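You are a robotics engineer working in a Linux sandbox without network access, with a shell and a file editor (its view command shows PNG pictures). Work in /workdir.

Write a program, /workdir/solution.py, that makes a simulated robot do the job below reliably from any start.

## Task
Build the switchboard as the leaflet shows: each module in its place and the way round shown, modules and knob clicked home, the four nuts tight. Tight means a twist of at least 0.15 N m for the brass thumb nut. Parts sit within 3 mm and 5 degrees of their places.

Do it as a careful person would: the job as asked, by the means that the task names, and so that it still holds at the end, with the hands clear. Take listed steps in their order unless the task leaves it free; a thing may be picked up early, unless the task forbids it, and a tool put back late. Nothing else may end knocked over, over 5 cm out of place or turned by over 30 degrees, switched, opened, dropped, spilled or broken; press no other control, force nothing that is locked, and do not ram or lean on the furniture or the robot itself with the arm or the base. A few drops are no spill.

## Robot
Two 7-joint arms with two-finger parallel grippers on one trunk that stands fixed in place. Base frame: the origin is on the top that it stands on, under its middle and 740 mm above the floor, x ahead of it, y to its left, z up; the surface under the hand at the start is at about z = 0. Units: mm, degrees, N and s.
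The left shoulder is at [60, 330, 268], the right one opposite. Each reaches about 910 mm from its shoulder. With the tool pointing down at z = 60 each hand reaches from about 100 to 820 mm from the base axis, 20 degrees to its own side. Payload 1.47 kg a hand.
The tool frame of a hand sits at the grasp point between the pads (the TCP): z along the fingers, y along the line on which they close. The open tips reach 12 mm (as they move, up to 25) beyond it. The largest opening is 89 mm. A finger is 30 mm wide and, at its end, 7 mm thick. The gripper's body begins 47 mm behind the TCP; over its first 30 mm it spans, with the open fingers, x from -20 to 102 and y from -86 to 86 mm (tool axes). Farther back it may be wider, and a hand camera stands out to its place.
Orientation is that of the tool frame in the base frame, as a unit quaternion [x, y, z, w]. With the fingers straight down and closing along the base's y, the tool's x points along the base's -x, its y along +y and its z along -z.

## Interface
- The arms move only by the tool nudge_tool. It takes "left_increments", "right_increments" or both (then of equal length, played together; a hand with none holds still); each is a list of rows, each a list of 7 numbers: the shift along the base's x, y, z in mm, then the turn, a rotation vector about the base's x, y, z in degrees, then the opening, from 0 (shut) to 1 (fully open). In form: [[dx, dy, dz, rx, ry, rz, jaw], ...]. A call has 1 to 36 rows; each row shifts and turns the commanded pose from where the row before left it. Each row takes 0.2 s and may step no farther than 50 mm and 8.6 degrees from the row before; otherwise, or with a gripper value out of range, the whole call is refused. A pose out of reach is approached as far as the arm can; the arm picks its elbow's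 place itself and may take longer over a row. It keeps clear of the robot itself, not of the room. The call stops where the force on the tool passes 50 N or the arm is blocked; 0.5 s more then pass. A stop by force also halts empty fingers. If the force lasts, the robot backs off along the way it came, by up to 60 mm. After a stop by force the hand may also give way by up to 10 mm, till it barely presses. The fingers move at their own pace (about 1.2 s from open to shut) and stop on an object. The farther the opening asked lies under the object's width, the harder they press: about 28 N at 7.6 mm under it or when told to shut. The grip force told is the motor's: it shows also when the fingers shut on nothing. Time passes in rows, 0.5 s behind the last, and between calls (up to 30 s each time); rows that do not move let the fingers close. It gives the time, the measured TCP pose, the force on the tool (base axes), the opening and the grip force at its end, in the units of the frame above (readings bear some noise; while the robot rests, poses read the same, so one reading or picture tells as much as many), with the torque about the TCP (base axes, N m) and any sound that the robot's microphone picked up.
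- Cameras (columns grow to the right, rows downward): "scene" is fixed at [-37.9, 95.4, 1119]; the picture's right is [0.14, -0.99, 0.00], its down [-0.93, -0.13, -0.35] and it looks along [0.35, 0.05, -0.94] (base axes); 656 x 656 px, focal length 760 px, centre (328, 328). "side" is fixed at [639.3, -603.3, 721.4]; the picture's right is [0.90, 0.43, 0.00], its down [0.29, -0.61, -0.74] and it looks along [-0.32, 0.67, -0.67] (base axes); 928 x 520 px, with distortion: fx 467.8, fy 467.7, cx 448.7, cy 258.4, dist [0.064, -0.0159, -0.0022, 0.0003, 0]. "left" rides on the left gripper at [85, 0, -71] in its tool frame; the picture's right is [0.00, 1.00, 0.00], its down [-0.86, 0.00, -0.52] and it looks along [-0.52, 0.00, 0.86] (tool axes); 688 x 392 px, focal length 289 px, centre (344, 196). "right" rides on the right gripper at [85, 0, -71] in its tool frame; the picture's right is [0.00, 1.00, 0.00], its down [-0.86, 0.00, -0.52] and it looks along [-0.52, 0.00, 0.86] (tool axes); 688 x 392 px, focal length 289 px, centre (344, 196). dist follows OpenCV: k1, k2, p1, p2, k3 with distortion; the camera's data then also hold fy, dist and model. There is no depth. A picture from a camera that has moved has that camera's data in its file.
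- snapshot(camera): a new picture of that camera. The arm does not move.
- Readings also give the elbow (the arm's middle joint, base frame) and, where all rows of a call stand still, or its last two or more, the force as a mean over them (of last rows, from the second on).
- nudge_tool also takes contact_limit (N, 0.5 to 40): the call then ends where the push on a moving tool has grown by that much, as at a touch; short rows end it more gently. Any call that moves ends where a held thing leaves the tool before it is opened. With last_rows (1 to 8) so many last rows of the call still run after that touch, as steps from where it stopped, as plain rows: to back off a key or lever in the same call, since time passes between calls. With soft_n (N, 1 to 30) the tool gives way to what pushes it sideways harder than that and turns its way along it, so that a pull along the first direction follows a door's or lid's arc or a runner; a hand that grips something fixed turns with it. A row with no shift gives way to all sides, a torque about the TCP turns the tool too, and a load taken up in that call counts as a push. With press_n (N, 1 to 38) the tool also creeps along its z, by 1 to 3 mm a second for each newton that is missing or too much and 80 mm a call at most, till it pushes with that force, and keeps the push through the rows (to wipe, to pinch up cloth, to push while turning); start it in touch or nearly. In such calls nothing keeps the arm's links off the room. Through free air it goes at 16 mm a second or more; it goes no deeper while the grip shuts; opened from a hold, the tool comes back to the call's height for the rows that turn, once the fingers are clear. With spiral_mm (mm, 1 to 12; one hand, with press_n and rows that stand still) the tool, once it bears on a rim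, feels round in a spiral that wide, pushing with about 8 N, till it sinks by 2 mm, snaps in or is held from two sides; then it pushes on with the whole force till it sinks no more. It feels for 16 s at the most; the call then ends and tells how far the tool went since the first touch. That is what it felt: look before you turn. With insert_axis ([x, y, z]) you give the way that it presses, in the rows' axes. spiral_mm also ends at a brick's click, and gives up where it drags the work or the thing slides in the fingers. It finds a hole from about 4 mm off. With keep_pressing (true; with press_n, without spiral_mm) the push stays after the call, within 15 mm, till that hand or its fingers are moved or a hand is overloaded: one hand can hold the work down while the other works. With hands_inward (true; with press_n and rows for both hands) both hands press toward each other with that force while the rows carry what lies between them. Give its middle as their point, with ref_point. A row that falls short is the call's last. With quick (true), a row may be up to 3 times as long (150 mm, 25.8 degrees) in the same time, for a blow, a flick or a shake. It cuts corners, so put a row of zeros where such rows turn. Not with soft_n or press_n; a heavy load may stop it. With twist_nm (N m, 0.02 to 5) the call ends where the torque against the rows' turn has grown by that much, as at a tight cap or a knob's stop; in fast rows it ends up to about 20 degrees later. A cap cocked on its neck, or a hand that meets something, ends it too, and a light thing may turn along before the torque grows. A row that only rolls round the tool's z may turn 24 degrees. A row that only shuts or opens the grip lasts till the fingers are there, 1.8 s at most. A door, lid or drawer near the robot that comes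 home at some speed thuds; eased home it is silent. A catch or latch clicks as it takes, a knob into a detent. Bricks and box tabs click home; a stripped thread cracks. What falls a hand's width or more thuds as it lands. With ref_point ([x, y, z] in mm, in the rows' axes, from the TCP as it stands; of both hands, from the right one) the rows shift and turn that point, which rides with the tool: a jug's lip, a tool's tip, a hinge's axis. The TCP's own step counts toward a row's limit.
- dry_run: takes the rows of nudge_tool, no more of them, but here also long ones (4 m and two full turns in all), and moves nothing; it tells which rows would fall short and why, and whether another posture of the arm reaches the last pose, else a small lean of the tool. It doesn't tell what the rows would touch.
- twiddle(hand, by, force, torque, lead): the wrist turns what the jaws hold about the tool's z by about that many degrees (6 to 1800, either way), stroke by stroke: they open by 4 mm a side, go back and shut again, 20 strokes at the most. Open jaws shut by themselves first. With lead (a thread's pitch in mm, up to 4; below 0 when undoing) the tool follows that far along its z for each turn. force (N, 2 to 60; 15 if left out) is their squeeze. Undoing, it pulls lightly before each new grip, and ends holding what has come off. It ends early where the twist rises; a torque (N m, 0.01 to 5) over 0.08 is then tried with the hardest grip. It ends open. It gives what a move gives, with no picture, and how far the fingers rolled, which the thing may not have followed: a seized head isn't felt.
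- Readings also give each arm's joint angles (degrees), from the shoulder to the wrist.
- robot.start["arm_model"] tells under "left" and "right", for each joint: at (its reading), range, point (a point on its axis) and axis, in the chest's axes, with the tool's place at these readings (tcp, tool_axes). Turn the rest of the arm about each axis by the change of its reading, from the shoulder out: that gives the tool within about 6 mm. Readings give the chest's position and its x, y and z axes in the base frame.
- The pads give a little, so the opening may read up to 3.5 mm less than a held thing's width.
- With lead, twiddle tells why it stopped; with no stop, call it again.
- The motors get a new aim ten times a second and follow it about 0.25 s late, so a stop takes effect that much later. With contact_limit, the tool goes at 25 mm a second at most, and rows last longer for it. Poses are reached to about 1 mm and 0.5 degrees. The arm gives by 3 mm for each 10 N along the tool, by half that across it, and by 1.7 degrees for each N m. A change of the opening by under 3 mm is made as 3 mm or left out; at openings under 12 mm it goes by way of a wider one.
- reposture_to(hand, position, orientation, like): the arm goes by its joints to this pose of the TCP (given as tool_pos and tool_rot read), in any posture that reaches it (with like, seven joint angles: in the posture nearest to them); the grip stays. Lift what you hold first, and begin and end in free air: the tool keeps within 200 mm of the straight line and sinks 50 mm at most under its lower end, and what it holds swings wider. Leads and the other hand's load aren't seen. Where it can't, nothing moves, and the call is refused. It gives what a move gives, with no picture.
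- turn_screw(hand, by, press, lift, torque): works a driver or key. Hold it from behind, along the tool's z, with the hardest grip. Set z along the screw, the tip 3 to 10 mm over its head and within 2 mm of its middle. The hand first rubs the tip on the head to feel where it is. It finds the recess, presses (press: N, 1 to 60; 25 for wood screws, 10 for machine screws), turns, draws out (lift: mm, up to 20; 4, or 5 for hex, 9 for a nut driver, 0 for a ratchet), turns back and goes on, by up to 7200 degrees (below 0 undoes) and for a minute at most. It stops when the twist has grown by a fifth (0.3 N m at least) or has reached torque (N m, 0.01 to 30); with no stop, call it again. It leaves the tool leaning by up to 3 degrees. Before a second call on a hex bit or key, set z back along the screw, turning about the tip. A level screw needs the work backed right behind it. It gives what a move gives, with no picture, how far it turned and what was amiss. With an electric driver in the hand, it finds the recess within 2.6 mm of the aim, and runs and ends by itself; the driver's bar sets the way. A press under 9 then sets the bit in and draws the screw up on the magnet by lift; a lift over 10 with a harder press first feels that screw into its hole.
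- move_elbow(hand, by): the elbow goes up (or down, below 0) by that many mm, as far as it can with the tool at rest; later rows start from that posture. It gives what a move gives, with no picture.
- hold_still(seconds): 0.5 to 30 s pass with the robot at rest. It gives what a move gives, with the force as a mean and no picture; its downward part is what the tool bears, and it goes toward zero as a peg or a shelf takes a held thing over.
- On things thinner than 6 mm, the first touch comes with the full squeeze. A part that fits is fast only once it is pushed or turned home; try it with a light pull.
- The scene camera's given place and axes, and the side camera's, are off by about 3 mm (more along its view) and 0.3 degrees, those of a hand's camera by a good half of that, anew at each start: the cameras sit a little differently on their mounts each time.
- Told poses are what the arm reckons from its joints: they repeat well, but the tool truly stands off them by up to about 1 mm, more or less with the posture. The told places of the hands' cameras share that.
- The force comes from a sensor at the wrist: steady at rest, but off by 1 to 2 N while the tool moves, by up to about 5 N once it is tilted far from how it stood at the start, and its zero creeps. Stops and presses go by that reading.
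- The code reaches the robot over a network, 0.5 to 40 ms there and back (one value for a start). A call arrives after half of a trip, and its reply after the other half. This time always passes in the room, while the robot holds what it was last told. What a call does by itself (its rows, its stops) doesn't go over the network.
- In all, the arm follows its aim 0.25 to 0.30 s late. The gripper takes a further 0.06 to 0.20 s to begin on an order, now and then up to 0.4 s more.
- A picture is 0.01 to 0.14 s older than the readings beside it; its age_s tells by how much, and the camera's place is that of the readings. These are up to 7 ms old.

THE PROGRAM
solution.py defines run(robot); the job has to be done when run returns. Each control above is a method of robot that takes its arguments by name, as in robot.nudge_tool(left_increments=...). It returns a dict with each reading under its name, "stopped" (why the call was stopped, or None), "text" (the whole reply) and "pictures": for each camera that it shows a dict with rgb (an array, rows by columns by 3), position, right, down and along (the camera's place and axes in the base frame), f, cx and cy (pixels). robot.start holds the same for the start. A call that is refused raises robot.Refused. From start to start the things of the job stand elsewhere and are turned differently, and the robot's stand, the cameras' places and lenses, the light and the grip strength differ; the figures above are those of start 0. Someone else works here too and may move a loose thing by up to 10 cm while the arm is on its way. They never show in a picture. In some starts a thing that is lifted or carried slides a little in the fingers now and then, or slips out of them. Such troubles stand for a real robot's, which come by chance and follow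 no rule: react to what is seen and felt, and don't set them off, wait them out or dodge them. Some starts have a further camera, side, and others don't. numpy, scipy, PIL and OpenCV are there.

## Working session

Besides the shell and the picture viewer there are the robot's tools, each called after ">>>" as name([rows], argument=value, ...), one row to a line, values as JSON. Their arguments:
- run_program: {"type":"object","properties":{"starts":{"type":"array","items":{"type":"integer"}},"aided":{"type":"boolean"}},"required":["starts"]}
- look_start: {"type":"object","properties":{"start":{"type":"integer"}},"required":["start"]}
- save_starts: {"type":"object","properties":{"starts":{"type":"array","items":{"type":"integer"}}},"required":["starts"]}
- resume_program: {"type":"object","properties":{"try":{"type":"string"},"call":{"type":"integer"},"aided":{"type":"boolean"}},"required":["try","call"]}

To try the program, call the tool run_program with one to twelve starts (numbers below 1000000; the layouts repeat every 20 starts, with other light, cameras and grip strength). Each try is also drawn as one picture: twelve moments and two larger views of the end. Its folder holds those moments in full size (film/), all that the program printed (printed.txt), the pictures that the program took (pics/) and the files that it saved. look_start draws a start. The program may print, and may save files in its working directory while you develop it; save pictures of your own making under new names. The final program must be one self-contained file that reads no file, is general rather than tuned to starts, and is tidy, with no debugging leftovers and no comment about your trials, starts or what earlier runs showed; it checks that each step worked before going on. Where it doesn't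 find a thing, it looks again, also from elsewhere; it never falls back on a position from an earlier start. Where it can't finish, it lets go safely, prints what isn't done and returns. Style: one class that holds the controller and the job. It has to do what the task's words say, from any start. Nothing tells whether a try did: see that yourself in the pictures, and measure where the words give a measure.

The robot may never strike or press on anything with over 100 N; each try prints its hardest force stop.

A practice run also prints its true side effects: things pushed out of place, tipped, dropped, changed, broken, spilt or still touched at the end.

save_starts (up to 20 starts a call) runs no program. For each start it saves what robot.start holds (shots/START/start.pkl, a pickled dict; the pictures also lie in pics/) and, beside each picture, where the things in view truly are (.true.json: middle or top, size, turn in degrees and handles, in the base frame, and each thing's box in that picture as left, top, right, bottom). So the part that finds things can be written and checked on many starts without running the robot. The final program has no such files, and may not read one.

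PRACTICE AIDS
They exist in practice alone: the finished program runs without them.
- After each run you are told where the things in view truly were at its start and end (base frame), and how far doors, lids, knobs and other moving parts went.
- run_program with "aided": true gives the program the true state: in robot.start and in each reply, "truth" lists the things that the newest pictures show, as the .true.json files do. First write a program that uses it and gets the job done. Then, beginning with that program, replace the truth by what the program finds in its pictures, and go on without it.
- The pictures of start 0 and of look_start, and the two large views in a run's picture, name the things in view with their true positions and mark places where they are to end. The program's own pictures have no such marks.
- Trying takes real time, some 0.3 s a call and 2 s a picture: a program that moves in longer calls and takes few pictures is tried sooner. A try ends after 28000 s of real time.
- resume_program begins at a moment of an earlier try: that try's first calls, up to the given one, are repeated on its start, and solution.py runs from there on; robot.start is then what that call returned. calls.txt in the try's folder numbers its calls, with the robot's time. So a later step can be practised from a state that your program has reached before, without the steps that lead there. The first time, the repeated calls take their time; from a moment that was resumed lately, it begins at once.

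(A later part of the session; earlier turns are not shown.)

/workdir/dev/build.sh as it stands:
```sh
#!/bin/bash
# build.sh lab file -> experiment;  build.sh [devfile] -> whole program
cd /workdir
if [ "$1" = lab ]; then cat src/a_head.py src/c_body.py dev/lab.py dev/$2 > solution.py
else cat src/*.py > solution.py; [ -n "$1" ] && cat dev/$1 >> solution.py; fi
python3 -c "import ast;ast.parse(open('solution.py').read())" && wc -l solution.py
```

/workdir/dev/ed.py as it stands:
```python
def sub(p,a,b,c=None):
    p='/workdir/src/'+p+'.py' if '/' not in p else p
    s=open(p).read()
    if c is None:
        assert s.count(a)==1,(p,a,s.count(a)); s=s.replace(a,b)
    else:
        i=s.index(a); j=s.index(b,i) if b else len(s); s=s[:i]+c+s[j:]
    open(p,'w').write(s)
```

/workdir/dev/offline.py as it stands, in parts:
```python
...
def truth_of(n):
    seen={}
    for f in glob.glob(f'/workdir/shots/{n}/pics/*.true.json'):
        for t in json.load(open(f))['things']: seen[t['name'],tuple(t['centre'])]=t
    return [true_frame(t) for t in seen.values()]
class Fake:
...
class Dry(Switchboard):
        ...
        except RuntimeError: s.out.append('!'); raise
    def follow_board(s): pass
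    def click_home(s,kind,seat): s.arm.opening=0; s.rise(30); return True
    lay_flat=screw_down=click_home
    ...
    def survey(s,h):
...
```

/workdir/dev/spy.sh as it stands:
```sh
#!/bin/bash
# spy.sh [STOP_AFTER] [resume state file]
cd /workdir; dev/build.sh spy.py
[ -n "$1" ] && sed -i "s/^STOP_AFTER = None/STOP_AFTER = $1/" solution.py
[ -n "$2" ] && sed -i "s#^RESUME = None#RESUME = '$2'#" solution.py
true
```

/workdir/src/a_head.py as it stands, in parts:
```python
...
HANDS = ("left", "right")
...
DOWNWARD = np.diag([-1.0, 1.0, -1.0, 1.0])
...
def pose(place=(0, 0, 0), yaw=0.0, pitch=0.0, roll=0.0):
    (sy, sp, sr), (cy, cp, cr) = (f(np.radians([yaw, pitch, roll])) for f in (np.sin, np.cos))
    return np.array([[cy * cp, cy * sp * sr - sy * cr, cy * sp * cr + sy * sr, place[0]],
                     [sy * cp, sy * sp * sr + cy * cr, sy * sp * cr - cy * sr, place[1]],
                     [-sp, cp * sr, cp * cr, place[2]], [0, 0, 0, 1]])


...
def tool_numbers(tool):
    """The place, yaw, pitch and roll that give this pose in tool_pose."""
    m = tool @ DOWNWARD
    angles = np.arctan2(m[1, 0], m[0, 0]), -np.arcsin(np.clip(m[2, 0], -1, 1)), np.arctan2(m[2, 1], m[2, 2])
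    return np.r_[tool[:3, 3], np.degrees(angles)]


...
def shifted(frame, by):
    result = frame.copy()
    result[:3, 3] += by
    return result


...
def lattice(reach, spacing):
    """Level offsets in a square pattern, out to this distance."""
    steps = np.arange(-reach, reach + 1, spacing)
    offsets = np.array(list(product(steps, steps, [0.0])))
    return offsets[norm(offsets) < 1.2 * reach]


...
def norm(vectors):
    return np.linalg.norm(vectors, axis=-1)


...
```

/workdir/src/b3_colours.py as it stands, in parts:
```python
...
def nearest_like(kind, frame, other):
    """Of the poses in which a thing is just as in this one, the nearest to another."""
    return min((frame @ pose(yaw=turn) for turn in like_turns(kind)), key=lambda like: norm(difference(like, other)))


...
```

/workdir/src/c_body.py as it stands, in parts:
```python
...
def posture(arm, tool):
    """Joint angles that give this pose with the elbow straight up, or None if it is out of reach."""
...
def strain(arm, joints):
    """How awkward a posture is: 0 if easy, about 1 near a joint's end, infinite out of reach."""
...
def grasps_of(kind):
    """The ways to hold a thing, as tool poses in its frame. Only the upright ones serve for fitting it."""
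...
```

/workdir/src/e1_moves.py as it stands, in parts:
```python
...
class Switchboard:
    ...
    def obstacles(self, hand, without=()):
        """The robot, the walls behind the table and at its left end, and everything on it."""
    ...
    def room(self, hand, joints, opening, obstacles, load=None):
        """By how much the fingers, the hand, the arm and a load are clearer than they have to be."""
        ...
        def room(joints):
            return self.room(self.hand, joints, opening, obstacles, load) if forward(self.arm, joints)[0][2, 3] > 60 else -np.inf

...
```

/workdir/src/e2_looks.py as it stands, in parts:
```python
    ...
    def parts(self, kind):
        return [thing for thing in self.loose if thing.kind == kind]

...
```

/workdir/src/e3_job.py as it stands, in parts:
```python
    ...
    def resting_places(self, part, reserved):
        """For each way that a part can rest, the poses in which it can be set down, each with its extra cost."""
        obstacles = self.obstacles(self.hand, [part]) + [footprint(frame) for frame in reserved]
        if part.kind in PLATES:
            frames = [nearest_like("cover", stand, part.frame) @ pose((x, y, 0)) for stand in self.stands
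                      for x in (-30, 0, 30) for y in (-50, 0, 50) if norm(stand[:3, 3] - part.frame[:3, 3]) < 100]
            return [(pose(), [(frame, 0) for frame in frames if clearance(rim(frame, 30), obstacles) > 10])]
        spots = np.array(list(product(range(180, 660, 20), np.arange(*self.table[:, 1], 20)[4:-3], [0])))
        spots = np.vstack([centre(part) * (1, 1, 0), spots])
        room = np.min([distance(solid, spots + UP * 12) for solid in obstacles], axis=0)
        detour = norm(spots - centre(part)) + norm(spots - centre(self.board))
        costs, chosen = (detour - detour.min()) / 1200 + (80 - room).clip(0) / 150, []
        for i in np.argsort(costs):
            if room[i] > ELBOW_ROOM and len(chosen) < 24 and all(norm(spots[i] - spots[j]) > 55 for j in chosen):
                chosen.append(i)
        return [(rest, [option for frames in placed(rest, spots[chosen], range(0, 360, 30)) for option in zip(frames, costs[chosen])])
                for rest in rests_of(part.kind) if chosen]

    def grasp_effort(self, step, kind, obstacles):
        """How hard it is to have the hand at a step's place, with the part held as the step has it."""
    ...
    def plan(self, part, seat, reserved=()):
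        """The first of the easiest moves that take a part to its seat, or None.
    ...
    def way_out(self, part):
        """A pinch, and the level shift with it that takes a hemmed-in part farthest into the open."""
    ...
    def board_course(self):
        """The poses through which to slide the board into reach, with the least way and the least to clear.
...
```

```bash
cd /workdir/dev; export OMP_NUM_THREADS=1; time python offline.py 2>&1 | sed -E 's/ [a-z]{3}[LR]1\.[0-4]//g; s/ [a-z]{3}[LR]~2\.[0-7]/ ~/g' | cut -c1-330
```

```text
0 t20 sw80 [43/-27] ~ [43/-27] ~ [43/-27] BOXl0.0 griL1.6 ~ breL~2.9 breL1.6 rocR1.6 ~ ~ rocL~2.8 rocL1.6 ~ rocL~3.3 ~ nutL1.7 The switchboard is built.
1 t38 sw85 [94/45] rocL~3.3 [94/45] rocL~4.5 [94/45] BOXl0.0 griL1.5 lamL~5.8 lamL~3.0 ~ breL1.5 rocL~2.8 ~ ~ ~ rocL~4.1 ~ The switchboard is built.
2 t16 sw85 [58/-18] ~ [58/-18] ~ [58/-18] BOXl0.1 griL1.7 socL1.7 socL1.7 lamL~3.3 ~ ~ ~ ~ ~ ~ ~ rocL1.6 rocL~3.7 ~ The switchboard is built.
3 t15 sw67 [56/27] ~ [56/27] BOXr0.0 ~ ~ ~ ~ ~ ~ ~ rocL~3.9 ~ ! ! ! ! ! ! ! ! ! ! ! ! ! ! ! ! ! ! ! ! ! ! ! ! ["Not done: the cover and the parts after it aren't fitted.", 'Trying again: there is no way to take the cover to its place.']
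4 t10 sw79 [33/18] BOXr0.0 ~ ~ breL~3.4 ~ ~ ~ ~ ~ ~ ~ covR1.8 The switchboard is built.
5 t15 sw79 [58/-27] rocL~3.3 [58/-27] knoL~2.9 [58/-27] BOXl0.0 griL1.5 fanL1.6 ~ lamL1.5 breL~4.7 ~ rocL1.5 ~ ~ rocL~2.8 rocL1.6 ~ rocL~3.3 ~ knoL1.5 nutL1.7 The switchboard is built.
6 t11 sw79 [97/-9] ~ [97/-9] ~ [97/-9] BOXl0.0 socL1.8 lamL~3.3 ~ ~ ~ ~ ~ ~ rocL~4.2 ~ rocL1.6 nutL1.8 nutL1.8 The switchboard is built.
7 t16 sw89 [75/-9] ~ [75/-9] BOXr0.0 griL1.8 ~ ~ breL1.6 ~ ~ ~ rocL~3.1 rocL1.6 rocR~3.2 rocR~3.7 ~ nutL1.8 The switchboard is built.
8 t22 sw88 [86/36] rocL~4.9 [86/36] ~ [86/36] BOXl0.0 ~ lamL~3.7 ~ ~ ~ rocL~2.8 rocL1.5 ~ ~ rocL~4.2 rocL~2.9 rocL1.6 The switchboard is built.
9 t10 sw74 [8/27] BOXr0.0 ~ ~ ~ ~ ~ ~ ~ rocL~3.5 ~ nutL1.6 The switchboard is built.
10 t16 sw85 [80/-36] ~ [80/-36] ~ [80/-36] BOXr0.0 ~ socL1.9 ~ ~ ~ ~ ~ rocR~3.6 ~ rocL~3.9 rocL~2.8 rocL1.5 nutL1.5 The switchboard is built.
11 t14 sw63 [24/-18] ~ [24/-18] BOXl0.0 fanL1.5 ~ breL~2.9 ~ rocL~3.0 rocL1.5 rocL~3.1 rocL1.6 rocL~3.8 rocL~2.8 rocL1.6 rocL~3.4 ~ ne 1771, in do_step
  File "<string>", line 1463, in next_move
  File "<string>", line 1360, in seek
  File "<string>", line 1316, in inspect
AttributeError: 'NoneType' object has no attribute 'open'
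12 t15 sw81 [72/45] rocL~3.3 [72/45] ~ [72/45] BOXl0.0 griL1.7 ~ breL~2.8 breL1.6 rocL1.7 ~ rocR1.5 ~ rocL~3.0 rocL1.5 ~ rocL~3.3 ~ knoL1.6 The switchboard is built.
13 t12 sw82 [51/-18] ~ [51/-18] BOXr0.0 griL1.9 socR1.5 ~ lamL~2.9 lamL1.6 breL~3.0 breL1.5 rocL1.6 ~ ~ ~ ~ rocL~3.4 ~ knoL1.6 nutL1.6 nutL1.8 The switchboard is built.
14 t13 sw85 [56/-27] ~ [56/-27] BOXl0.0 griL1.5 lamL~2.8 lamL1.6 breL~4.0 ~ breL1.5 ~ rocL~2.8 ~ rocL~2.8 rocL1.6 ~ rocL~3.3 ~ nutL1.7 The switchboard is built.
15 t14 sw79 [107/-36] ~ [107/-36] ~ [107/-36] BOXr0.0 ~ ~ ~ ~ rocL1.6 ~ rocR~4.0 ~ The switchboard is built.
16 t20 sw83 [25/-27] ~ [25/-27] BOXl0.0 griL1.6 ~ lamL1.5 breL~4.8 breL~2.9 breL1.5 ~ rocR1.5 rocL~2.8 rocR1.6 ~ rocL~3.5 ~ rocL~3.6 ~ knoL1.6 nutL1.6 nutL1.7 The switchboard is built.
17 t24 sw80 [43/-27] ~ [43/-27] BOXr0.0 griL1.7 breL~3.0 breL1.6 ~ ~ ~ rocL~3.0 rocL1.7 ~ rocL~3.7 ~ The switchboard is built.
18 t16 sw84 [72/-27] ~ [72/-27] ~ [72/-27] ~ [72/-27] BOXr0.1 griL1.7 socL1.7 socL1.7 ~ ~ ~ ~ ~ ~ rocL~3.3 rocL1.6 rocL~3.9 rocL~2.8 rocL1.6 nutL1.8 The switchboard is built.
19 t16 sw81 [68/-27] rocR~4.6 [68/-27] BOXr0.0 fanL1.6 ~ ~ ~ ~ ~ rocR1.6 rocR~3.2 rocR1.6 rocR~2.8 rocR~3.2 ~ covR~7.3 covR~5.1 covR2.1 The switchboard is built.
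real	2m52.475s
user	5m33.750s
sys	0m0.688s
```

```bash
cd /workdir/dev; export OMP_NUM_THREADS=1; cat > /tmp/a.py <<'EOF'
from offline import *
from collections import Counter
print(Counter(k for k,T in truth_of(11)))
for n in (3,19):
    d=Dry(Fake(n)); d.n=n; d.seed=0; d.out=[]; d.survey(None)
    c=d.board_course(); print('board',tool_numbers(d.board.frame@DOWNWARD), tool_numbers(c[-1]@DOWNWARD)); d.board.frame=c[-1]
    cov=d.parts('cover')[0]; print('cover',tool_numbers(cov.frame@DOWNWARD), d.table)
    d.loose=[t for t in d.loose if t.kind in('cover','nut')]; d.board.kind=14
    for h in HANDS:
        for g in grasps_of('cover'):
            st=Record(stage='pick',hand=h,grasp=g,frame=cov.frame); e=d.grasp_effort(st,'cover',d.obstacles(h,[cov]))
            T=cov.frame@g.tool; q=posture(d.arms[h],T)
            if q is not None and norm(T[:2,3]-d.arms[h].foot[:2])<400: print(h,tool_numbers(T).round(),'r',norm(T[:2,3]-d.arms[h].foot[:2]).round(),g.fits,round(e,2),strain(d.arms[h],q).__round__(2),round(d.room(h,q,g.opening,d.obstacles(h,[cov])),1))
EOF
PYTHONPATH=. python /tmp/a.py
```

```text
Traceback (most recent call last):
  File "/tmp/a.py", line 1, in <module>
    from offline import *
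  File "/workdir/dev/offline.py", line 1, in <module>
    from sol import *
  File "/workdir/dev/sol.py", line 2, in <module>
    exec(''.join(open(f).read() for f in sorted(glob.glob('/workdir/src/*.py'))))
    ~~~~^^^^^^^^^^^^^^^^^^^^^^^^^^^^^^^^^^^^^^^^^^^^^^^^^^^^^^^^^^^^^^^^^^^^^^^^^
  File "<string>", line 12, in <module>
ModuleNotFoundError: No module named 'cv2'
```

```bash
cd /workdir/dev; export OMP_NUM_THREADS=1; python - < /tmp/a.py
```

```text
Counter({'rocker': 6, 'socket': 2, 'box': 1, 'grid': 1, 'cover': 1, 'breaker': 1, 'fan': 1, 'lamp': 1, 'charger': 1, 'knob': 1})
board [211. -76.   0. 138.  -0.   0.] [267. -76.   0. 165.  -0.   0.]
cover [ 221. -379.   14.  -90.   -0.    0.] [[ 230.15 -700.63]
 [ 780.3   533.33]]
right [ 221. -350.   39.  -90.   -0.    0.] r 162.0 True inf inf -6.0
right [ 221. -350.   39.   90.   -0.    0.] r 162.0 True inf inf -6.0
right [ 221. -408.   39.  -90.   -0.    0.] r 179.0 True inf inf 2.0
right [ 221. -408.   39.   90.   -0.    0.] r 179.0 True inf inf 2.0
right [ 221. -375.   35.  -90.  -12.    0.] r 167.0 False inf inf -2.4
right [ 221. -375.   35.   90.   12.   -0.] r 167.0 False inf inf -2.4
right [ 221. -383.   35.  -90.   12.    0.] r 169.0 False inf inf 4.6
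right [ 221. -383.   35.   90.  -12.    0.] r 169.0 False inf inf 4.6
right [ 221. -372.   34.  -90.  -22.    0.] r 166.0 False inf inf -4.6
right [ 221. -372.   34.   90.   22.   -0.] r 166.0 False inf inf -4.6
right [ 221. -386.   34.  -90.   22.    0.] r 170.0 False inf 0.89 13.0
right [ 221. -386.   34.   90.  -22.    0.] r 170.0 False inf 0.89 13.0
right [ 221. -369.   33.  -90.  -32.    0.] r 166.0 False inf inf -1.5
right [ 221. -369.   33.   90.   32.   -0.] r 166.0 False inf inf -1.5
right [ 221. -389.   33.  -90.   32.    0.] r 171.0 False 0.76 0.76 13.0
right [ 221. -389.   33.   90.  -32.    0.] r 171.0 False 0.54 0.54 13.0
board [ 196. -130.    0. -180.   -0.    0.] [ 260. -106.    0.  153.   -0.    0.]
cover [ 212. -389.   14.  -88.   -0.    0.] [[ 268.06 -707.78]
 [ 785.48  532.34]]
right [ 211. -360.   39.  -88.   -0.    0.] r 154.0 True inf inf -12.9
right [ 211. -360.   39.   92.   -0.    0.] r 154.0 True inf inf -12.9
right [ 213. -418.   39.  -88.   -0.    0.] r 177.0 True inf inf -2.7
right [ 213. -418.   39.   92.   -0.    0.] r 177.0 True inf inf -2.7
right [ 212. -385.   35.  -88.  -12.    0.] r 162.0 False inf inf -12.9
right [ 212. -385.   35.   92.   12.   -0.] r 162.0 False inf inf -12.9
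right [ 212. -393.   35.  -88.   12.    0.] r 165.0 False inf inf 0.7
right [ 212. -393.   35.   92.  -12.    0.] r 165.0 False inf inf 0.7
right [ 212. -382.   34.  -88.  -22.    0.] r 161.0 False inf inf -12.9
right [ 212. -382.   34.   92.   22.   -0.] r 161.0 False inf inf -12.9
right [ 212. -396.   34.  -88.   22.    0.] r 166.0 False inf 0.88 13.0
right [ 212. -396.   34.   92.  -22.    0.] r 166.0 False inf 0.86 13.0
right [ 212. -379.   33.  -88.  -32.    0.] r 160.0 False inf inf -12.9
right [ 212. -379.   33.   92.   32.   -0.] r 160.0 False inf inf -12.9
right [ 212. -399.   33.  -88.   32.    0.] r 167.0 False 0.77 0.77 13.0
right [ 212. -399.   33.   92.  -32.    0.] r 167.0 False 0.5 0.5 13.0
```

```bash
cd /workdir/dev; export OMP_NUM_THREADS=1; cat > /tmp/a.py <<'EOF'
from offline import *
for n in (3,19):
    d=Dry(Fake(n)); d.n=n; d.seed=0; d.out=[]; d.survey(None)
    c=d.board_course(); d.board.frame=c[-1]
    cov=d.parts('cover')[0]
    d.loose=[t for t in d.loose if t.kind in('cover','nut')]; d.board.kind=14
    print([t.frame[:2,3].round() for t in d.loose],[tool_numbers(s@DOWNWARD).round() for s in d.stands])
    obs=d.obstacles('right',[cov])
    for fr,_ in d.resting_places(cov,())[0][1]:
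        es=[d.grasp_effort(Record(stage='pick',hand='right',grasp=g,frame=fr),'cover',obs) for g in grasps_of('cover')]
        print(fr[:2,3].round(),np.round(es,1))
    for turn in (0,180):
      for h in HANDS:
        goal=d.board.frame@pose((0,0,46),turn); print(h,[round(d.grasp_effort(Record(stage='fit',hand=h,grasp=g,frame=goal),'cover',d.obstacles(h,[cov,d.board])),1) for g in grasps_of('cover') if g.fits])
    m=d.plan(cov,pose((0,0,46))); print(m and (m.stage,m.whole_cost,m.frame[:2,3]))
EOF
python - < /tmp/a.py
```

```text
[array([ 221., -379.]), array([ 352., -171.]), array([ 512., -256.]), array([ 386., -482.]), array([347.,  45.])] [array([266., 250.,  14., -84.,  -0.,   0.]), array([ 221., -379.,   14.,  -90.,   -0.,    0.])]
[ 171. -349.] [inf inf inf inf inf inf inf inf inf inf inf inf inf inf inf inf]
[ 221. -349.] [inf inf inf inf inf inf inf inf inf inf inf inf inf inf inf inf]
[ 271. -349.] [inf inf inf inf inf inf 1.2 1.2 1.2 1.2 1.1 1.1 inf inf inf inf]
[ 171. -379.] [inf inf inf inf inf inf inf inf inf inf inf inf inf inf inf inf]
[ 221. -379.] [inf inf inf inf inf inf inf inf inf inf inf inf inf inf 0.8 0.5]
[ 271. -379.] [inf inf 0.9 0.9 inf inf 1.1 1.1 1.3 1.3 0.9 0.9 inf inf inf inf]
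[ 171. -409.] [inf inf inf inf inf inf inf inf inf inf inf inf inf inf inf inf]
[ 221. -409.] [inf inf inf inf inf inf inf inf inf inf 0.7 0.7 inf inf 0.6 0.3]
[ 271. -409.] [inf inf inf inf inf inf 0.9 0.9 1.3 1.3 0.8 0.8 inf inf inf inf]
left [np.float64(0.0), np.float64(0.0), np.float64(0.0), np.float64(0.0)]
right [np.float64(0.0), np.float64(0.0), np.float64(0.0), np.float64(0.0)]
left [np.float64(0.0), np.float64(0.0), np.float64(0.0), np.float64(0.0)]
right [np.float64(0.0), np.float64(0.0), np.float64(0.0), np.float64(0.0)]
('put', np.float64(7.270386106477504), array([ 221., -409.]))
[array([ 212., -389.]), array([ 506., -269.]), array([ 432., -238.]), array([ 448., -141.]), array([414.,  29.])] [array([254., 246.,  14., -83.,  -0.,   0.]), array([ 212., -389.,   14.,  -88.,   -0.,    0.])]
[ 161. -361.] [inf inf inf inf inf inf inf inf inf inf inf inf inf inf inf inf]
[ 211. -359.] [inf inf inf inf inf inf inf inf inf inf inf inf inf inf inf inf]
[ 162. -391.] [inf inf inf inf inf inf inf inf inf inf inf inf inf inf inf inf]
[ 212. -389.] [inf inf inf inf inf inf inf inf inf inf inf inf inf inf 0.8 0.5]
[ 262. -387.] [inf inf 0.9 0.9 inf inf 1.1 1.1 inf inf 0.9 0.9 inf inf inf inf]
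[ 163. -421.] [inf inf inf inf inf inf inf inf inf inf inf inf inf inf inf inf]
[ 213. -419.] [inf inf inf inf inf inf inf inf inf inf 0.8 0.6 inf inf 0.6 0.3]
[ 263. -417.] [inf inf inf inf inf inf 0.9 0.9 inf inf 0.8 0.7 inf inf inf inf]
left [np.float64(0.0), np.float64(0.0), np.float64(0.0), np.float64(0.0)]
right [np.float64(0.0), np.float64(0.0), np.float64(0.2), np.float64(0.2)]
left [np.float64(0.0), np.float64(0.0), np.float64(0.0), np.float64(0.0)]
right [np.float64(0.2), np.float64(0.2), np.float64(0.0), np.float64(0.0)]
('put', np.float64(7.341514192528319), array([ 213.05, -418.98]))
```

```bash
cd /workdir/dev; export OMP_NUM_THREADS=1; python - <<'EOF'
from ed import sub
sub('e3_job','''            frames = [nearest_like("cover", stand, part.frame) @ pose((x, y, 0)) for stand in self.stands
                      for x in (-30, 0, 30) for y in (-50, 0, 50) if norm(stand[:3, 3] - part.frame[:3, 3]) < 100]''',
'''            frames = [nearest_like("cover", stand, part.frame) @ pose(shift * (0.6, 1, 0)) for stand in self.stands
                      for shift in lattice(50, 25) if norm(stand[:3, 3] - part.frame[:3, 3]) < 100]''')
sub('./offline.py','''    def follow_board(s): pass''','''    def follow_board(s): pass
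    def lift_out(s,p): s.out.append(f'LIFT {p.kind} {p.frame[:2,3].round()} {p.frame[2,2]:.1f}'); pinch,shift=s.way_out(p); p.frame=shifted(p.frame,shift)''')
EOF
python offline.py 3 11 19 2>&1 | sed -E 's/ [a-z]{3}[LR]1\.[0-4]//g; s/ [a-z]{3}[LR]~2\.[0-7]/ ~/g' | cut -c1-430
```

```text
3 t21 sw84 [56/27] ~ [56/27] BOXr0.0 ~ ~ ~ ~ ~ ~ ~ rocL~3.9 ~ covR~6.8 covR~4.2 nutR1.8 The switchboard is built.
11 t22 sw77 [24/-18] ~ [24/-18] BOXl0.0 fanL1.5 ~ breL~2.9 ~ rocL~3.0 rocL1.5 rocL~3.1 rocL1.6 rocL~3.8 rocL~2.8 rocL1.6 rocL~3.4 ~ LIFT rocker [613. -40.] 0.1 ~ nutL1.8 The switchboard is built.
19 t17 sw81 [68/-27] rocR~4.6 [68/-27] BOXr0.0 fanL1.6 ~ ~ ~ ~ ~ rocR1.6 rocR~3.2 rocR1.6 rocR~2.8 rocR~3.2 ~ covR~7.2 covR~4.9 covR2.1 The switchboard is built.
```

```bash
cd /workdir; dev/spy.sh; python -c "import ast;ast.parse(open('solution.py').read())"; cat dev/lg.sh
```

```text
1904 solution.py
#!/bin/bash
# lg.sh run pattern-from N : show N lines of the log from the first match
grep -n -m1 -- "$2" /workdir/runs/$1/log.txt | cut -d: -f1 | { read n; tail -n +$n /workdir/runs/$1/log.txt | head -${3:-40} | sed -E "s/stopped in row [0-9]* \([a-z]* hand\): //; s/the force on the tool changed by as much.*/TOUCH/; s/; the commanded pose is now the measured one//; s/ nudge//; s/ T [-0-9. ]+ w / w /; s/\{'contact_limit': ([0-9.]+)\}/cl\1/; s/ +$//; s/-0\.0/0/g; s/\.0\b//g" | cut -c1-${4:-150}; }
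```

>>> run_program(starts=[0,5], aided=true)

```text
start 0: the program ran to its end; ended at 2120 s after 949 calls; force stops 1, the hardest at 50 N; side effects: none; picture: runs/024_start0/film.png
truly, at the start (base frame, mm): wooden back box middle [269.0, 241.0, 33.0], turned -86.0 degrees; module grid middle [284.0, 526.0, 17.0], turned -95.0 degrees; cover plate middle [245.0, -85.0, 17.0], turned -109.0 degrees; rocker switch module middle [437.0, 503.0, 11.0], turned 84.0 degrees; five-pin socket module middle [426.0, 401.0, 14.0], turned 101.0 degrees; trip breaker module middle [431.0, 566.0, 11.0], turned -67.0 degrees; rocker switch module middle [499.0, 390.0, 11.0], turned 60.0 degrees; five-pin socket module middle [511.0, 509.0, 14.0], turned -101.0 degrees; rocker switch module middle [428.0, 643.0, 11.0], turned -146.0 degrees; rocker switch module middle [461.0, 284.0, 11.0], turned -127.0 degrees; fan regulator module middle [590.0, -103.0, 19.0], turned -49.0 degrees; pilot lamp module middle [536.0, -204.0, 11.0], turned -99.0 degrees; rocker switch module middle [428.0, -121.0, 11.0], turned 82.0 degrees; charging socket module middle [419.0, -215.0, 14.0], turned 113.0 degrees; rocker switch module middle [536.0, -289.0, 11.0], turned -98.0 degrees; regulator knob middle [449.0, -4.0, 8.0], turned -150.0 degrees
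truly, at the end (base frame, mm): wooden back box middle [307.0, 227.0, 33.0], turned -112.0 degrees; module grid middle [307.0, 228.0, 43.0], turned 68.0 degrees; cover plate middle [307.0, 228.0, 48.0], turned -112.0 degrees; rocker switch module middle [312.0, 141.0, 44.0], turned 68.0 degrees; five-pin socket module middle [325.0, 172.0, 42.0], turned 68.0 degrees; trip breaker module middle [244.0, 168.0, 46.0], turned 68.0 degrees; rocker switch module middle [370.0, 287.0, 44.0], turned 68.0 degrees; five-pin socket module middle [358.0, 256.0, 42.0], turned 68.0 degrees; rocker switch module middle [302.0, 315.0, 44.0], turned 68.0 degrees; rocker switch module middle [260.0, 210.0, 44.0], turned 68.0 degrees; fan regulator module middle [273.0, 241.0, 47.0], turned 68.0 degrees; pilot lamp module middle [252.0, 189.0, 44.0], turned -112.0 degrees; rocker switch module middle [285.0, 273.0, 44.0], turned 68.0 degrees; charging socket module middle [341.0, 214.0, 42.0], turned -112.0 degrees; rocker switch module middle [293.0, 294.0, 44.0], turned 68.0 degrees; regulator knob middle [273.0, 241.0, 64.0], turned -37.0 degrees
Trying again: the knob lies otherwise than it seemed.
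Trying again: the cover slipped out of the fingers.
The switchboard is built.

start 5: the program ran to its end; ended at 2074 s after 998 calls; force stops 1, the hardest at 52 N; side effects: none; picture: runs/024_start5/film.png
truly, at the start (base frame, mm): wooden back box middle [279.0, 240.0, 33.0], turned 96.0 degrees; module grid middle [282.0, 520.0, 17.0], turned -87.0 degrees; cover plate middle [271.0, -124.0, 17.0], turned -112.0 degrees; rocker switch module middle [486.0, 456.0, 11.0], turned -87.0 degrees; five-pin socket module middle [420.0, 526.0, 14.0], turned -98.0 degrees; trip breaker module middle [553.0, 474.0, 11.0], turned -58.0 degrees; rocker switch module middle [388.0, 735.0, 11.0], turned -30.0 degrees; five-pin socket module middle [513.0, 627.0, 14.0], turned 64.0 degrees; rocker switch module middle [416.0, 655.0, 11.0], turned -55.0 degrees; rocker switch module middle [441.0, -160.0, 11.0], turned -59.0 degrees; fan regulator module middle [447.0, 42.0, 19.0], turned 169.0 degrees; pilot lamp module middle [462.0, -53.0, 11.0], turned -82.0 degrees; rocker switch module middle [434.0, 203.0, 11.0], turned 156.0 degrees; charging socket module middle [441.0, -252.0, 14.0], turned 2.0 degrees; rocker switch module middle [591.0, -170.0, 11.0], turned -18.0 degrees; regulator knob middle [423.0, 279.0, 8.0], turned 40.0 degrees
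truly, at the end (base frame, mm): wooden back box middle [310.0, 237.0, 33.0], turned 68.0 degrees; module grid middle [311.0, 237.0, 43.0], turned -112.0 degrees; cover plate middle [310.0, 237.0, 48.0], turned 68.0 degrees; rocker switch module middle [333.0, 192.0, 44.0], turned -112.0 degrees; five-pin socket module middle [293.0, 293.0, 42.0], turned -112.0 degrees; trip breaker module middle [375.0, 296.0, 46.0], turned -112.0 degrees; rocker switch module middle [247.0, 178.0, 44.0], turned -112.0 degrees; five-pin socket module middle [260.0, 209.0, 42.0], turned -112.0 degrees; rocker switch module middle [306.0, 324.0, 44.0], turned -112.0 degrees; rocker switch module middle [324.0, 171.0, 44.0], turned -112.0 degrees; fan regulator module middle [345.0, 223.0, 47.0], turned 68.0 degrees; pilot lamp module middle [366.0, 275.0, 44.0], turned -112.0 degrees; rocker switch module middle [358.0, 254.0, 44.0], turned -112.0 degrees; charging socket module middle [276.0, 251.0, 42.0], turned 68.0 degrees; rocker switch module middle [316.0, 150.0, 44.0], turned -112.0 degrees; regulator knob middle [345.0, 223.0, 64.0], turned -38.0 degrees
Trying again: the fingers met something at the socket.
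Trying again: the socket wasn't seen where it lay.
The switchboard is built.
```

```bash
cd /workdir; for r in 024_start0 024_start5; do echo == $r; grep -n -E "SETBACK|DROPPED|FALLEN|inspect|passed|50 N|END" runs/$r/log.txt | cut -c1-220; done; grep -h "close:" runs/024_start*/log.txt | awk '{print $3,$4}' | tr '\n' ';'
```

```text
== 024_start0
692:  #533 728s nudge l 310.0 316.4 82.5 67.2 -0.1 -0.7 F -1.3 -0.1 2.1 T 0.04 0.01 -0.02 w 0.0 g 20.4  stopped in row 1 (left hand): the force on the tool passed its limit at 50 N (the readings are from after the stop);
857:SETBACK RuntimeError('the knob lies otherwise than it seemed')
907:SETBACK RuntimeError('the cover slipped out of the fingers')
909:  inspect cover 255 -58 120
922:  FALLEN
1203:END [] cpu 130.723457024
== 024_start5
223:  inspect socket 347 226 73
236:  inspect socket 400 216 0
249:  inspect socket 200 216 0
258:  inspect socket 400 451 0
270:  inspect socket 400 -18 0
280:  inspect socket 600 216 0
291:  inspect socket 200 451 0
309:  inspect socket 200 -18 0
319:  inspect socket 600 451 0
332:  inspect socket 600 -18 0
343:  inspect socket 400 685 0
363:  FALLEN
373:SETBACK RuntimeError('the fingers met something at the socket')
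383:SETBACK RuntimeError("the socket wasn't seen where it lay")
675:  #436 749s nudge l 357.4 251.3 82.3 -110.9 0.5 0.5 F -1.3 0.7 1.9 T -0.04 0.08 0.01 w 0.0 g 20.4  stopped in row 1 (left hand): the force on the tool passed its limit at 52 N (the readings are from after the stop); 
1292:  inspect nut 135 81 13
1357:END [] cpu 207.740476495
0.29 UNSEEN;0.89 seen;0.89 seen;0.93 seen;0.91 seen;0.85 seen;0.82 seen;0.87 seen;0.9 seen;0.8 seen;0.86 seen;0.91 seen;0.9 seen;0.87 seen;0.86 seen;0.83 seen;0.75 seen;0.66 seen;0.62 seen;0.72 seen;0.3 UNSEEN;0.95 seen;0.94 seen;0.91 seen;0.94 seen;0.81 seen;0.75 seen;0.85 seen;0.82 seen;0.81 seen;0.8 seen;0.82 seen;0.83 seen;0.8 seen;0.89 seen;0.84 seen;0.85 seen;0.72 seen;0.82 seen;0.72 seen;0.78 seen;
```

```bash
cd /workdir; dev/lg.sh 024_start0 '#520 ' 22; echo; dev/lg.sh 024_start5 '#425 ' 16; echo; sed -n 185,222p runs/024_start5/log.txt | cut -c1-150 | grep -v '^  #.*nudge'; sed -n 343,400p runs/024_start5/log.txt | cut -c1-150
```

```text
  #520 717s l 311 316.2 101.2 67.2 -0.2 0 F -0.5 -0.2 -0.3 w 0 g 20.4
  #521 719s l 310.7 316 88.7 67.2 -0.2 0 F -0.3 -0.1 -0.4 w 0 g 19.9 cl3 TOUCH
  #522 720s l 311.2 315.9 88.5 67.2 -0.2 -0.1 F 0.1 -0.4 0.9 w 0 g 20.6
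  #523 720s l 311.1 315.9 88.2 67.2 -0.1 -0.2 F 0.6 0.2 3.4 w 0 g 21.7
  #524 721s l 311.2 315.8 88.1 67.2 -0.1 -0.2 F -1.2 0.8 6.4 w 0 g 22.5
  #525 722s l 311.4 316.2 87.9 67.2 0 -0.3 F -1.6 -1.5 8.6 w 0 g 21.9
  #526 723s l 311.7 315.9 87.5 67.2 -0.2 -0.3 F -1.8 0.7 10.4 w 0 g 22.2
  #527 724s l 311.9 316.1 87.1 67.2 0 -0.4 F -3.9 -1.6 15.1 w 0 g 21.8
  #528 724s l 311.9 316.1 87 67.2 0.1 -0.5 F -5.3 -1.2 20.7 w 0 g 21.5
  #529 725s l 311.7 316.1 86.9 67.2 0 -0.6 F -6.1 -0.2 24.9 w 0 g 21.9
  #530 726s l 311.6 316.1 86.6 67.2 -0.1 -0.6 F -6.4 1 28.3 w 0 g 22.3
  #531 727s l 311.6 315.7 86 67.2 -0.2 -0.8 F -4.9 0.8 28.8 w 0 g 21.8
  #532 727s l 311.5 315.6 85.8 67.2 -0.3 -0.9 F -4.4 1.7 31.4 w 0 g 22
  #533 728s l 310 316.4 82.5 67.2 -0.1 -0.7 F -1.3 -0.1 2.1 w 0 g 20.4  the force on the tool passed its limit at 50 N (the readings are from after th
  #534 729s l 311 316.5 87.5 67.2 -0.2 -0.1 F -0.5 -0.5 -0.8 w 0 g 20.8
  #535 730s l 310.8 316.3 134.1 67.2 -0.3 -0.2 F 0 -0.5 -0.6 w 0 g 20.6
STEP 11 rocker after call 535 cpu 74
  move left cost 2.28 put from 435 492 30 84 -24 0 to 480 534 31 90 60 0
  #536 732s l 310.9 316.3 133.9 67.2 -0.3 -0.1 F 0 -0.6 -0.6 w 57.6 g 0
  #537 734s repos l 435.1 492.2 109.5 83.7 -23.5 -0.1 F -0.2 -0.8 -0.7 w 57.6 g 0
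  #538 snapshot
    rocker at 438.9 520.1 9 83.6 -83.7 0 q 0.77 m 0.84 from 194 err 0.1 1.3 -0.3 yaw -0.4 tilt 83

  #425 740s l 358.4 251.3 88.2 -110.8 0.2 -0.1 F 0 0 1.5 w 0 g 20
  #426 741s l 358.5 251.2 88.1 -110.8 0.2 0 F 0.4 1.2 3.8 w 0 g 20.7
  #427 742s l 358.8 251.1 87.9 -110.8 0.2 0.1 F 0.4 1.2 5.7 w 0 g 20.2
  #428 743s l 359.2 250.7 87.7 -110.8 0.3 0.1 F 0.3 1 7.1 w 0 g 20.8
  #429 744s l 359.3 250.7 87.3 -110.8 0.3 0.2 F 0 0.2 8.7 w 0 g 20.2
  #430 744s l 359.4 250.9 86.7 -110.8 0.3 0.2 F -2.3 0.6 13.5 w 0 g 22.1
  #431 745s l 359.5 251 86.2 -110.8 0.3 0.4 F -2.7 -0.6 15.4 w 0 g 22.2
  #432 746s l 359.6 250.9 86.1 -110.8 0.2 0.4 F -2.6 0.5 20 w 0 g 21.7
  #433 746s l 359.6 250.9 86 -110.8 0.4 0.4 F -3.9 0.7 22.5 w 0 g 22.1
  #434 747s l 359.4 250.5 85.2 -110.8 0.5 0.6 F -2.8 2 25.1 w 0 g 22.5
  #435 748s l 359.4 250.5 85.1 -110.8 0.6 0.8 F -3.1 0.7 27.8 w 0 g 21.6
  #436 749s l 357.4 251.3 82.3 -110.9 0.5 0.5 F -1.3 0.7 1.9 w 0 g 20.4  the force on the tool passed its limit at 52 N (the readings are from after t
  #437 750s l 359.3 251.6 87.3 -110.9 0.2 -0.1 F 0 0.1 -0.7 w 0 g 20.4
  #438 751s l 360 251.1 134.5 -110.9 0.2 0 F 0.1 0.3 -0.5 w 0 g 20.3
STEP 8 rocker after call 438 cpu 152
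  move left cost 2.19 put from 485 469 30 -88 -24 0 to 485 473 31 90 60 0

    fan at 448.8 41.7 0.0 -10.5 -0.0 0.0 q 0.71 m 0.92 from 213 err 1.8 -0.3 -0.5 yaw -179.5 tilt 0
    lamp at 465.8 -69.3 9.0 -81.7 -83.7 0.0 q 0.69 m 0.80 from 246 err 1.5 -0.6 -0.3 yaw 0.3 tilt 83
  #129 219s repos r 347.8 225.1 124.6 -110.0 -0.2 0.0 F -0.3 0.0 -0.5 T 0.00 -0.04 0.00 w 44.7 g 26.9    
  #130 snapshot
    2 at 313.1 238.0 0.0 -109.9 -0.0 0.0 q 0.66 m 0.94 from 217 err 2.1 -1.0 -0.8 yaw -179.9 tilt 0
    rocker at 420.8 209.4 9.0 155.8 -83.7 0.0 q 0.65 m 0.80 from 215 err 1.3 -0.1 -0.3 yaw -0.2 tilt 83
    grip 0.3 1.2 0.5 -0.1 0.0 -0.1 part z 0.3 1.2 44.9 err 1.0 -1.1 -0.8 yaw -179.8 tilt 0
  #133 snapshot
    2 at 313.3 238.0 0.0 -109.8 -0.0 0.0 q 0.58 m 0.94 from 177 err 2.3 -1.0 -0.8 yaw -179.8 tilt 0
    rocker at 420.9 209.5 9.0 155.9 -83.7 0.0 q 0.65 m 0.78 from 177 err 1.3 -0.0 -0.3 yaw -0.1 tilt 83
    close: m 0.94 seen
STEP 3 socket after call 153 cpu 49
  inspect socket 400 685 0
  #204 424s repos l 303.8 685.6 330.1 180.0 31.2 -0.1 F 0.7 0.4 0.4 T -0.06 0.12 -0.02 w 0.0 g 20.7    
  #205 426s repos l 303.9 685.5 175.8 -179.6 31.1 0.5 F 0.7 0.4 0.2 T -0.07 0.10 -0.01 w 0.0 g 20.4    
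  #206 snapshot
    rocker at 420.4 536.1 0.0 81.2 -0.0 0.0 q 0.49 m 0.74 from 330 err -65.6 80.1 5.0 yaw 168.2 tilt 83
    rocker at 424.0 640.1 9.0 -54.8 -83.7 0.0 q 0.62 m 0.85 from 290 err -1.1 -2.0 -0.3 yaw 0.2 tilt 83
    rocker at 484.6 438.7 9.0 -87.4 -83.7 0.0 q 0.76 m 0.71 from 396 err -2.2 -1.4 -0.3 yaw -0.4 tilt 83
    nut at 446.0 375.0 0.0 158.7 -0.0 0.0 q 0.79 m 0.68 from 434 no truth
    rocker at 400.4 724.5 9.0 -31.5 -83.7 0.0 q 0.67 m 0.91 from 283 err -1.1 -2.2 -0.3 yaw -1.5 tilt 83
  #207 432s repos l 468.2 617.0 176.1 -44.8 31.3 0.0 F -1.3 0.2 -0.8 T 0.02 -0.12 -0.04 w 0.0 g 20.9    
  #208 snapshot
  #209 444s repos l 422.6 623.1 115.7 90.4 31.0 0.1 F 1.0 0.0 -0.8 T -0.06 0.12 -0.05 w 0.0 g 20.7    
  #210 snapshot
    socket at 512.5 626.8 0.0 64.1 -0.0 0.0 q 0.76 m 0.91 from 243 err -0.5 -0.2 0.0 yaw 0.1 tilt 0
    rocker at 420.9 535.5 0.0 81.7 -0.0 0.0 q 0.31 m 0.72 from 229 err -65.1 79.5 5.0 yaw 168.7 tilt 83
    rocker at 485.6 440.4 9.0 -87.6 -83.7 0.0 q 0.72 m 0.76 from 266 err -1.1 0.2 -0.3 yaw -0.6 tilt 83
    breaker at 561.5 459.9 9.0 -57.4 -83.7 0.0 q 0.65 m 0.81 from 284 err -0.9 0.6 -0.1 yaw 0.6 tilt 83
  #211 451s repos l 422.5 430.6 115.3 -90.0 30.9 0.1 F -0.8 0.3 -0.1 T -0.05 -0.11 -0.04 w 0.0 g 21.0    
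  #212 snapshot
    rocker at 487.6 437.4 9.0 -88.4 -83.7 0.0 q 0.67 m 0.84 from 225 err 1.1 -2.8 -0.3 yaw -1.4 tilt 83
  FALLEN
    socket at 422.1 527.2 -2.1 -98.5 5.3 -1.2 q 0.43 m 0.73 from 233 err 2.1 -0.1 -2.2 yaw -0.5 tilt 0
  move left cost 2.17 fit from 422 523 42 -99 5 -1 to 294 293 72 -110 -0 0
  #213 456s nudge l 422.6 430.9 115.3 -90.0 30.9 0.1 F -0.9 0.2 -0.2 T -0.01 -0.11 -0.05 w 57.7 g 0.0    
  #214 458s repos l 422.3 523.5 121.9 -98.6 5.1 -1.2 F 0.3 0.2 -0.4 T -0.02 0.03 0.03 w 57.7 g 0.0    
  #215 snapshot
    nut at 449.0 373.5 0.0 159.5 -0.0 0.0 q 0.78 m 0.74 from 305 no truth
    socket at 421.5 524.7 -2.1 -98.9 5.3 -1.2 q 0.49 m 0.87 from 219 err 1.6 -2.6 -2.2 yaw -0.9 tilt 0
  #216 459s nudge l 421.3 520.8 82.1 -98.6 5.2 -1.1 F -0.1 0.0 -0.4 T 0.00 -0.03 0.03 w 57.7 g 0.1    
  #217 462s nudge l 422.4 520.3 49.1 -98.7 5.3 -0.7 F -0.7 0.1 1.2 T -0.02 -0.05 0.02 w 57.7 g 0.0 {'contact_limit': 6} stopped in row 8 (left hand): 
SETBACK RuntimeError('the fingers met something at the socket')
  #218 463s nudge l 421.5 520.6 134.9 -98.7 5.3 -1.3 F 0.1 0.2 -0.4 T -0.04 -0.01 0.02 w 57.7 g 0.0    
STEP 3 socket after call 218 cpu 128
  move left cost 2.17 fit from 422 521 42 81 -5 1 to 294 293 72 70 -0 0
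  #219 467s repos l 421.8 520.7 122.1 81.1 -5.4 1.0 F 0.0 0.1 -0.7 T -0.01 -0.01 0.03 w 57.7 g 0.1    
  #220 snapshot
    rocker at 486.2 439.8 9.0 -87.7 -83.7 0.0 q 0.74 m 0.90 from 193 err -0.5 -0.4 -0.3 yaw -0.7 tilt 83
    socket at 471.7 538.9 0.0 -95.4 -0.0 0.0 q 0.66 m 0.87 from 225 err -0.3 -0.1 0.0 yaw -0.4 tilt 0
    gone rocker 420.9 535.5 0.0
    gone socket 421.5 524.7 -2.1
SETBACK RuntimeError("the socket wasn't seen where it lay")
STEP 3 socket after call 220 cpu 130
  move left cost 1.71 fit from 472 539 44 -95 -0 0 to 294 293 72 -110 -0 0
  #221 473s repos l 471.3 538.5 124.0 -95.3 0.1 -0.1 F 0.0 -0.1 -0.9 T 0.02 0.01 0.02 w 57.7 g 0.0    
  #222 snapshot
    nut at 494.3 280.6 0.0 25.7 -0.0 0.0 q 0.81 m 0.66 from 396 no truth
    socket at 473.3 536.7 0.0 -95.2 -0.0 0.0 q 0.81 m 0.86 from 216 err 1.3 -2.3 0.0 yaw -0.2 tilt 0
  #223 474s nudge l 473.3 536.7 84.1 -95.3 0.1 -0.1 F 0.4 0.1 -0.5 T -0.01 0.05 0.03 w 57.7 g 0.0    
  #224 476s nudge l 473.4 536.6 43.9 -95.3 0.1 -0.1 F 0.2 0.0 -0.5 T 0.00 0.03 0.04 w 57.7 g 0.1 {'contact_limit': 6}   
  #225 478s nudge l 473.5 536.6 44.3 -95.3 0.2 -0.0 F 0.1 0.0 -0.6 T -0.01 0.02 0.02 w 45.2 g 27.5    
  #226 480s nudge l 472.7 537.1 124.5 -95.3 0.1 -0.1 F 0.5 -0.1 -1.2 T 0.01 0.08 0.03 w 45.2 g 26.8    
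  #227 481s repos l 293.1 292.5 124.5 -110.0 0.1 -0.1 F 0.3 -0.1 -1.4 T 0.01 0.03 0.03 w 45.2 g 27.1    
  #228 snapshot
    3 at 313.0 237.1 0.0 -110.3 -0.0 0.0 q 0.59 m 0.92 from 240 err 2.0 -1.9 -0.8 yaw 179.7 tilt 0
    nut at 495.0 282.6 0.0 0.6 -0.0 0.0 q 0.79 m 0.69 from 278 no truth
    nut at 517.9 89.1 0.0 7.5 -0.0 0.0 q 0.79 m 0.67 from 397 no truth
    knob at 500.3 154.1 0.0 -174.5 -0.0 0.0 q 0.68 m 0.82 from 344 err 1.3 -1.9 0.0 yaw -71.5 tilt 0
    grip 0.1 1.9 -0.6 0.3 -0.4 -0.2 part z 0.1 1.9 43.9 err 1.0 -1.9 0.6 yaw 0.2 tilt 0
```

```bash
cd /workdir; grep -n -E "^    (rocker|socket) at 4[12][0-9.]+ 5[23]|gone" runs/024_start5/log.txt | cut -c1-150 | head -20; sed -n 1,60p runs/024_start5/log.txt | grep -v '^  #' | cut -c1-130 | head -32
```

```text
43:    rocker at 420.3 536.4 0.0 -97.5 -0.0 0.0 q 0.42 m 0.67 from 321 err -65.7 80.4 5.0 yaw -10.5 tilt 83
113:    rocker at 423.7 534.8 0.0 78.6 -0.0 0.0 q 0.32 m 0.78 from 249 err -62.3 78.8 5.0 yaw 165.6 tilt 83
268:    rocker at 424.3 535.3 0.0 81.5 -0.0 0.0 q 0.29 m 0.81 from 318 err -61.7 79.3 5.0 yaw 168.5 tilt 83
294:    rocker at 419.3 536.2 0.0 82.0 -0.0 0.0 q 0.35 m 0.73 from 386 err -66.7 80.2 5.0 yaw 169.0 tilt 83
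323:    rocker at 422.6 538.7 0.0 -98.2 -0.0 0.0 q 0.40 m 0.85 from 336 err -63.4 82.7 5.0 yaw -11.2 tilt 83
347:    rocker at 420.4 536.1 0.0 81.2 -0.0 0.0 q 0.49 m 0.74 from 330 err -65.6 80.1 5.0 yaw 168.2 tilt 83
357:    rocker at 420.9 535.5 0.0 81.7 -0.0 0.0 q 0.31 m 0.72 from 229 err -65.1 79.5 5.0 yaw 168.7 tilt 83
364:    socket at 422.1 527.2 -2.1 -98.5 5.3 -1.2 q 0.43 m 0.73 from 233 err 2.1 -0.1 -2.2 yaw -0.5 tilt 0
370:    socket at 421.5 524.7 -2.1 -98.9 5.3 -1.2 q 0.49 m 0.87 from 219 err 1.6 -2.6 -2.2 yaw -0.9 tilt 0
381:    gone rocker 420.9 535.5 0.0
382:    gone socket 421.5 524.7 -2.1
    leaflet at 565.5 218.1 0.0 -0.2 -0.0 0.0 q 0.61 m 0.69 from 314 no truth
    0 at 278.5 237.2 0.0 96.4 -0.0 0.0 q 0.46 m 0.69 from 339 err -0.5 -2.8 -0.8 yaw 0.4 tilt 0
    grid at 281.3 520.2 14.0 -87.1 -0.0 0.0 q 0.45 m 0.87 from 337 err -0.7 0.2 0.0 yaw -0.1 tilt 0
    cover at 271.9 -125.0 14.0 68.5 -0.0 0.0 q 0.59 m 0.92 from 332 err 0.9 -1.0 -0.5 yaw -179.5 tilt 0
    socket at 512.0 625.0 0.0 64.2 -0.0 0.0 q 0.79 m 0.95 from 304 err -1.0 -2.0 0.0 yaw 0.2 tilt 0
    rocker at 420.3 536.4 0.0 -97.5 -0.0 0.0 q 0.42 m 0.67 from 321 err -65.7 80.4 5.0 yaw -10.5 tilt 83
    rocker at 424.7 640.3 9.0 -55.0 -83.7 0.0 q 0.49 m 0.81 from 302 err -0.4 -1.7 -0.3 yaw -0.0 tilt 83
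    rocker at 485.0 438.2 9.0 -87.3 -83.7 0.0 q 0.66 m 0.73 from 343 err -1.8 -2.0 -0.3 yaw -0.3 tilt 83
    breaker at 561.0 457.6 9.0 -58.1 -83.7 0.0 q 0.65 m 0.86 from 340 err -1.2 -1.6 -0.1 yaw -0.1 tilt 83
    nut at 446.3 374.9 0.0 19.9 -0.0 0.0 q 0.75 m 0.83 from 389 no truth
    rocker at 401.1 724.7 9.0 -30.6 -83.7 0.0 q 0.66 m 0.85 from 315 err -0.6 -2.2 -0.3 yaw -0.6 tilt 83
    fan at 446.5 40.7 0.0 169.1 -0.0 0.0 q 0.63 m 0.91 from 383 err -0.5 -1.3 -0.5 yaw 0.1 tilt 0
    rocker at 418.8 208.4 9.0 155.6 -83.7 0.0 q 0.70 m 0.77 from 301 err -0.7 -1.2 -0.3 yaw -0.4 tilt 83
    knob at 423.0 277.4 0.0 165.6 -0.0 0.0 q 0.95 m 0.80 from 303 err -0.0 -1.6 0.0 yaw 125.6 tilt 0
    nut at 492.9 283.0 0.0 169.8 -0.0 0.0 q 0.71 m 0.93 from 309 no truth
    lamp at 464.5 -69.9 9.0 98.3 83.7 -0.0 q 0.72 m 0.76 from 314 err 0.2 -1.1 -0.3 yaw -179.7 tilt 83
    nut at 515.5 89.9 0.0 149.2 -0.0 0.0 q 0.71 m 0.88 from 356 no truth
    charger at 442.1 -253.1 0.0 2.2 -0.0 0.0 q 0.58 m 0.85 from 313 err 1.1 -1.1 0.0 yaw 0.2 tilt 0
    rocker at 450.3 -174.6 9.0 -58.8 -83.7 0.0 q 0.64 m 0.95 from 295 err 1.0 -1.0 -0.3 yaw 0.2 tilt 83
    rocker at 607.6 -175.7 9.0 -17.8 -83.7 0.0 q 0.66 m 0.89 from 314 err 1.5 -0.8 -0.3 yaw 0.2 tilt 83
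mount left -0.95 0.25 -2.38 -0.00 -0.02 0.02
mount right -0.05 0.15 -1.13 0.21 -0.07 -0.03
table 285.0 -402.9 787.1 835.1
```

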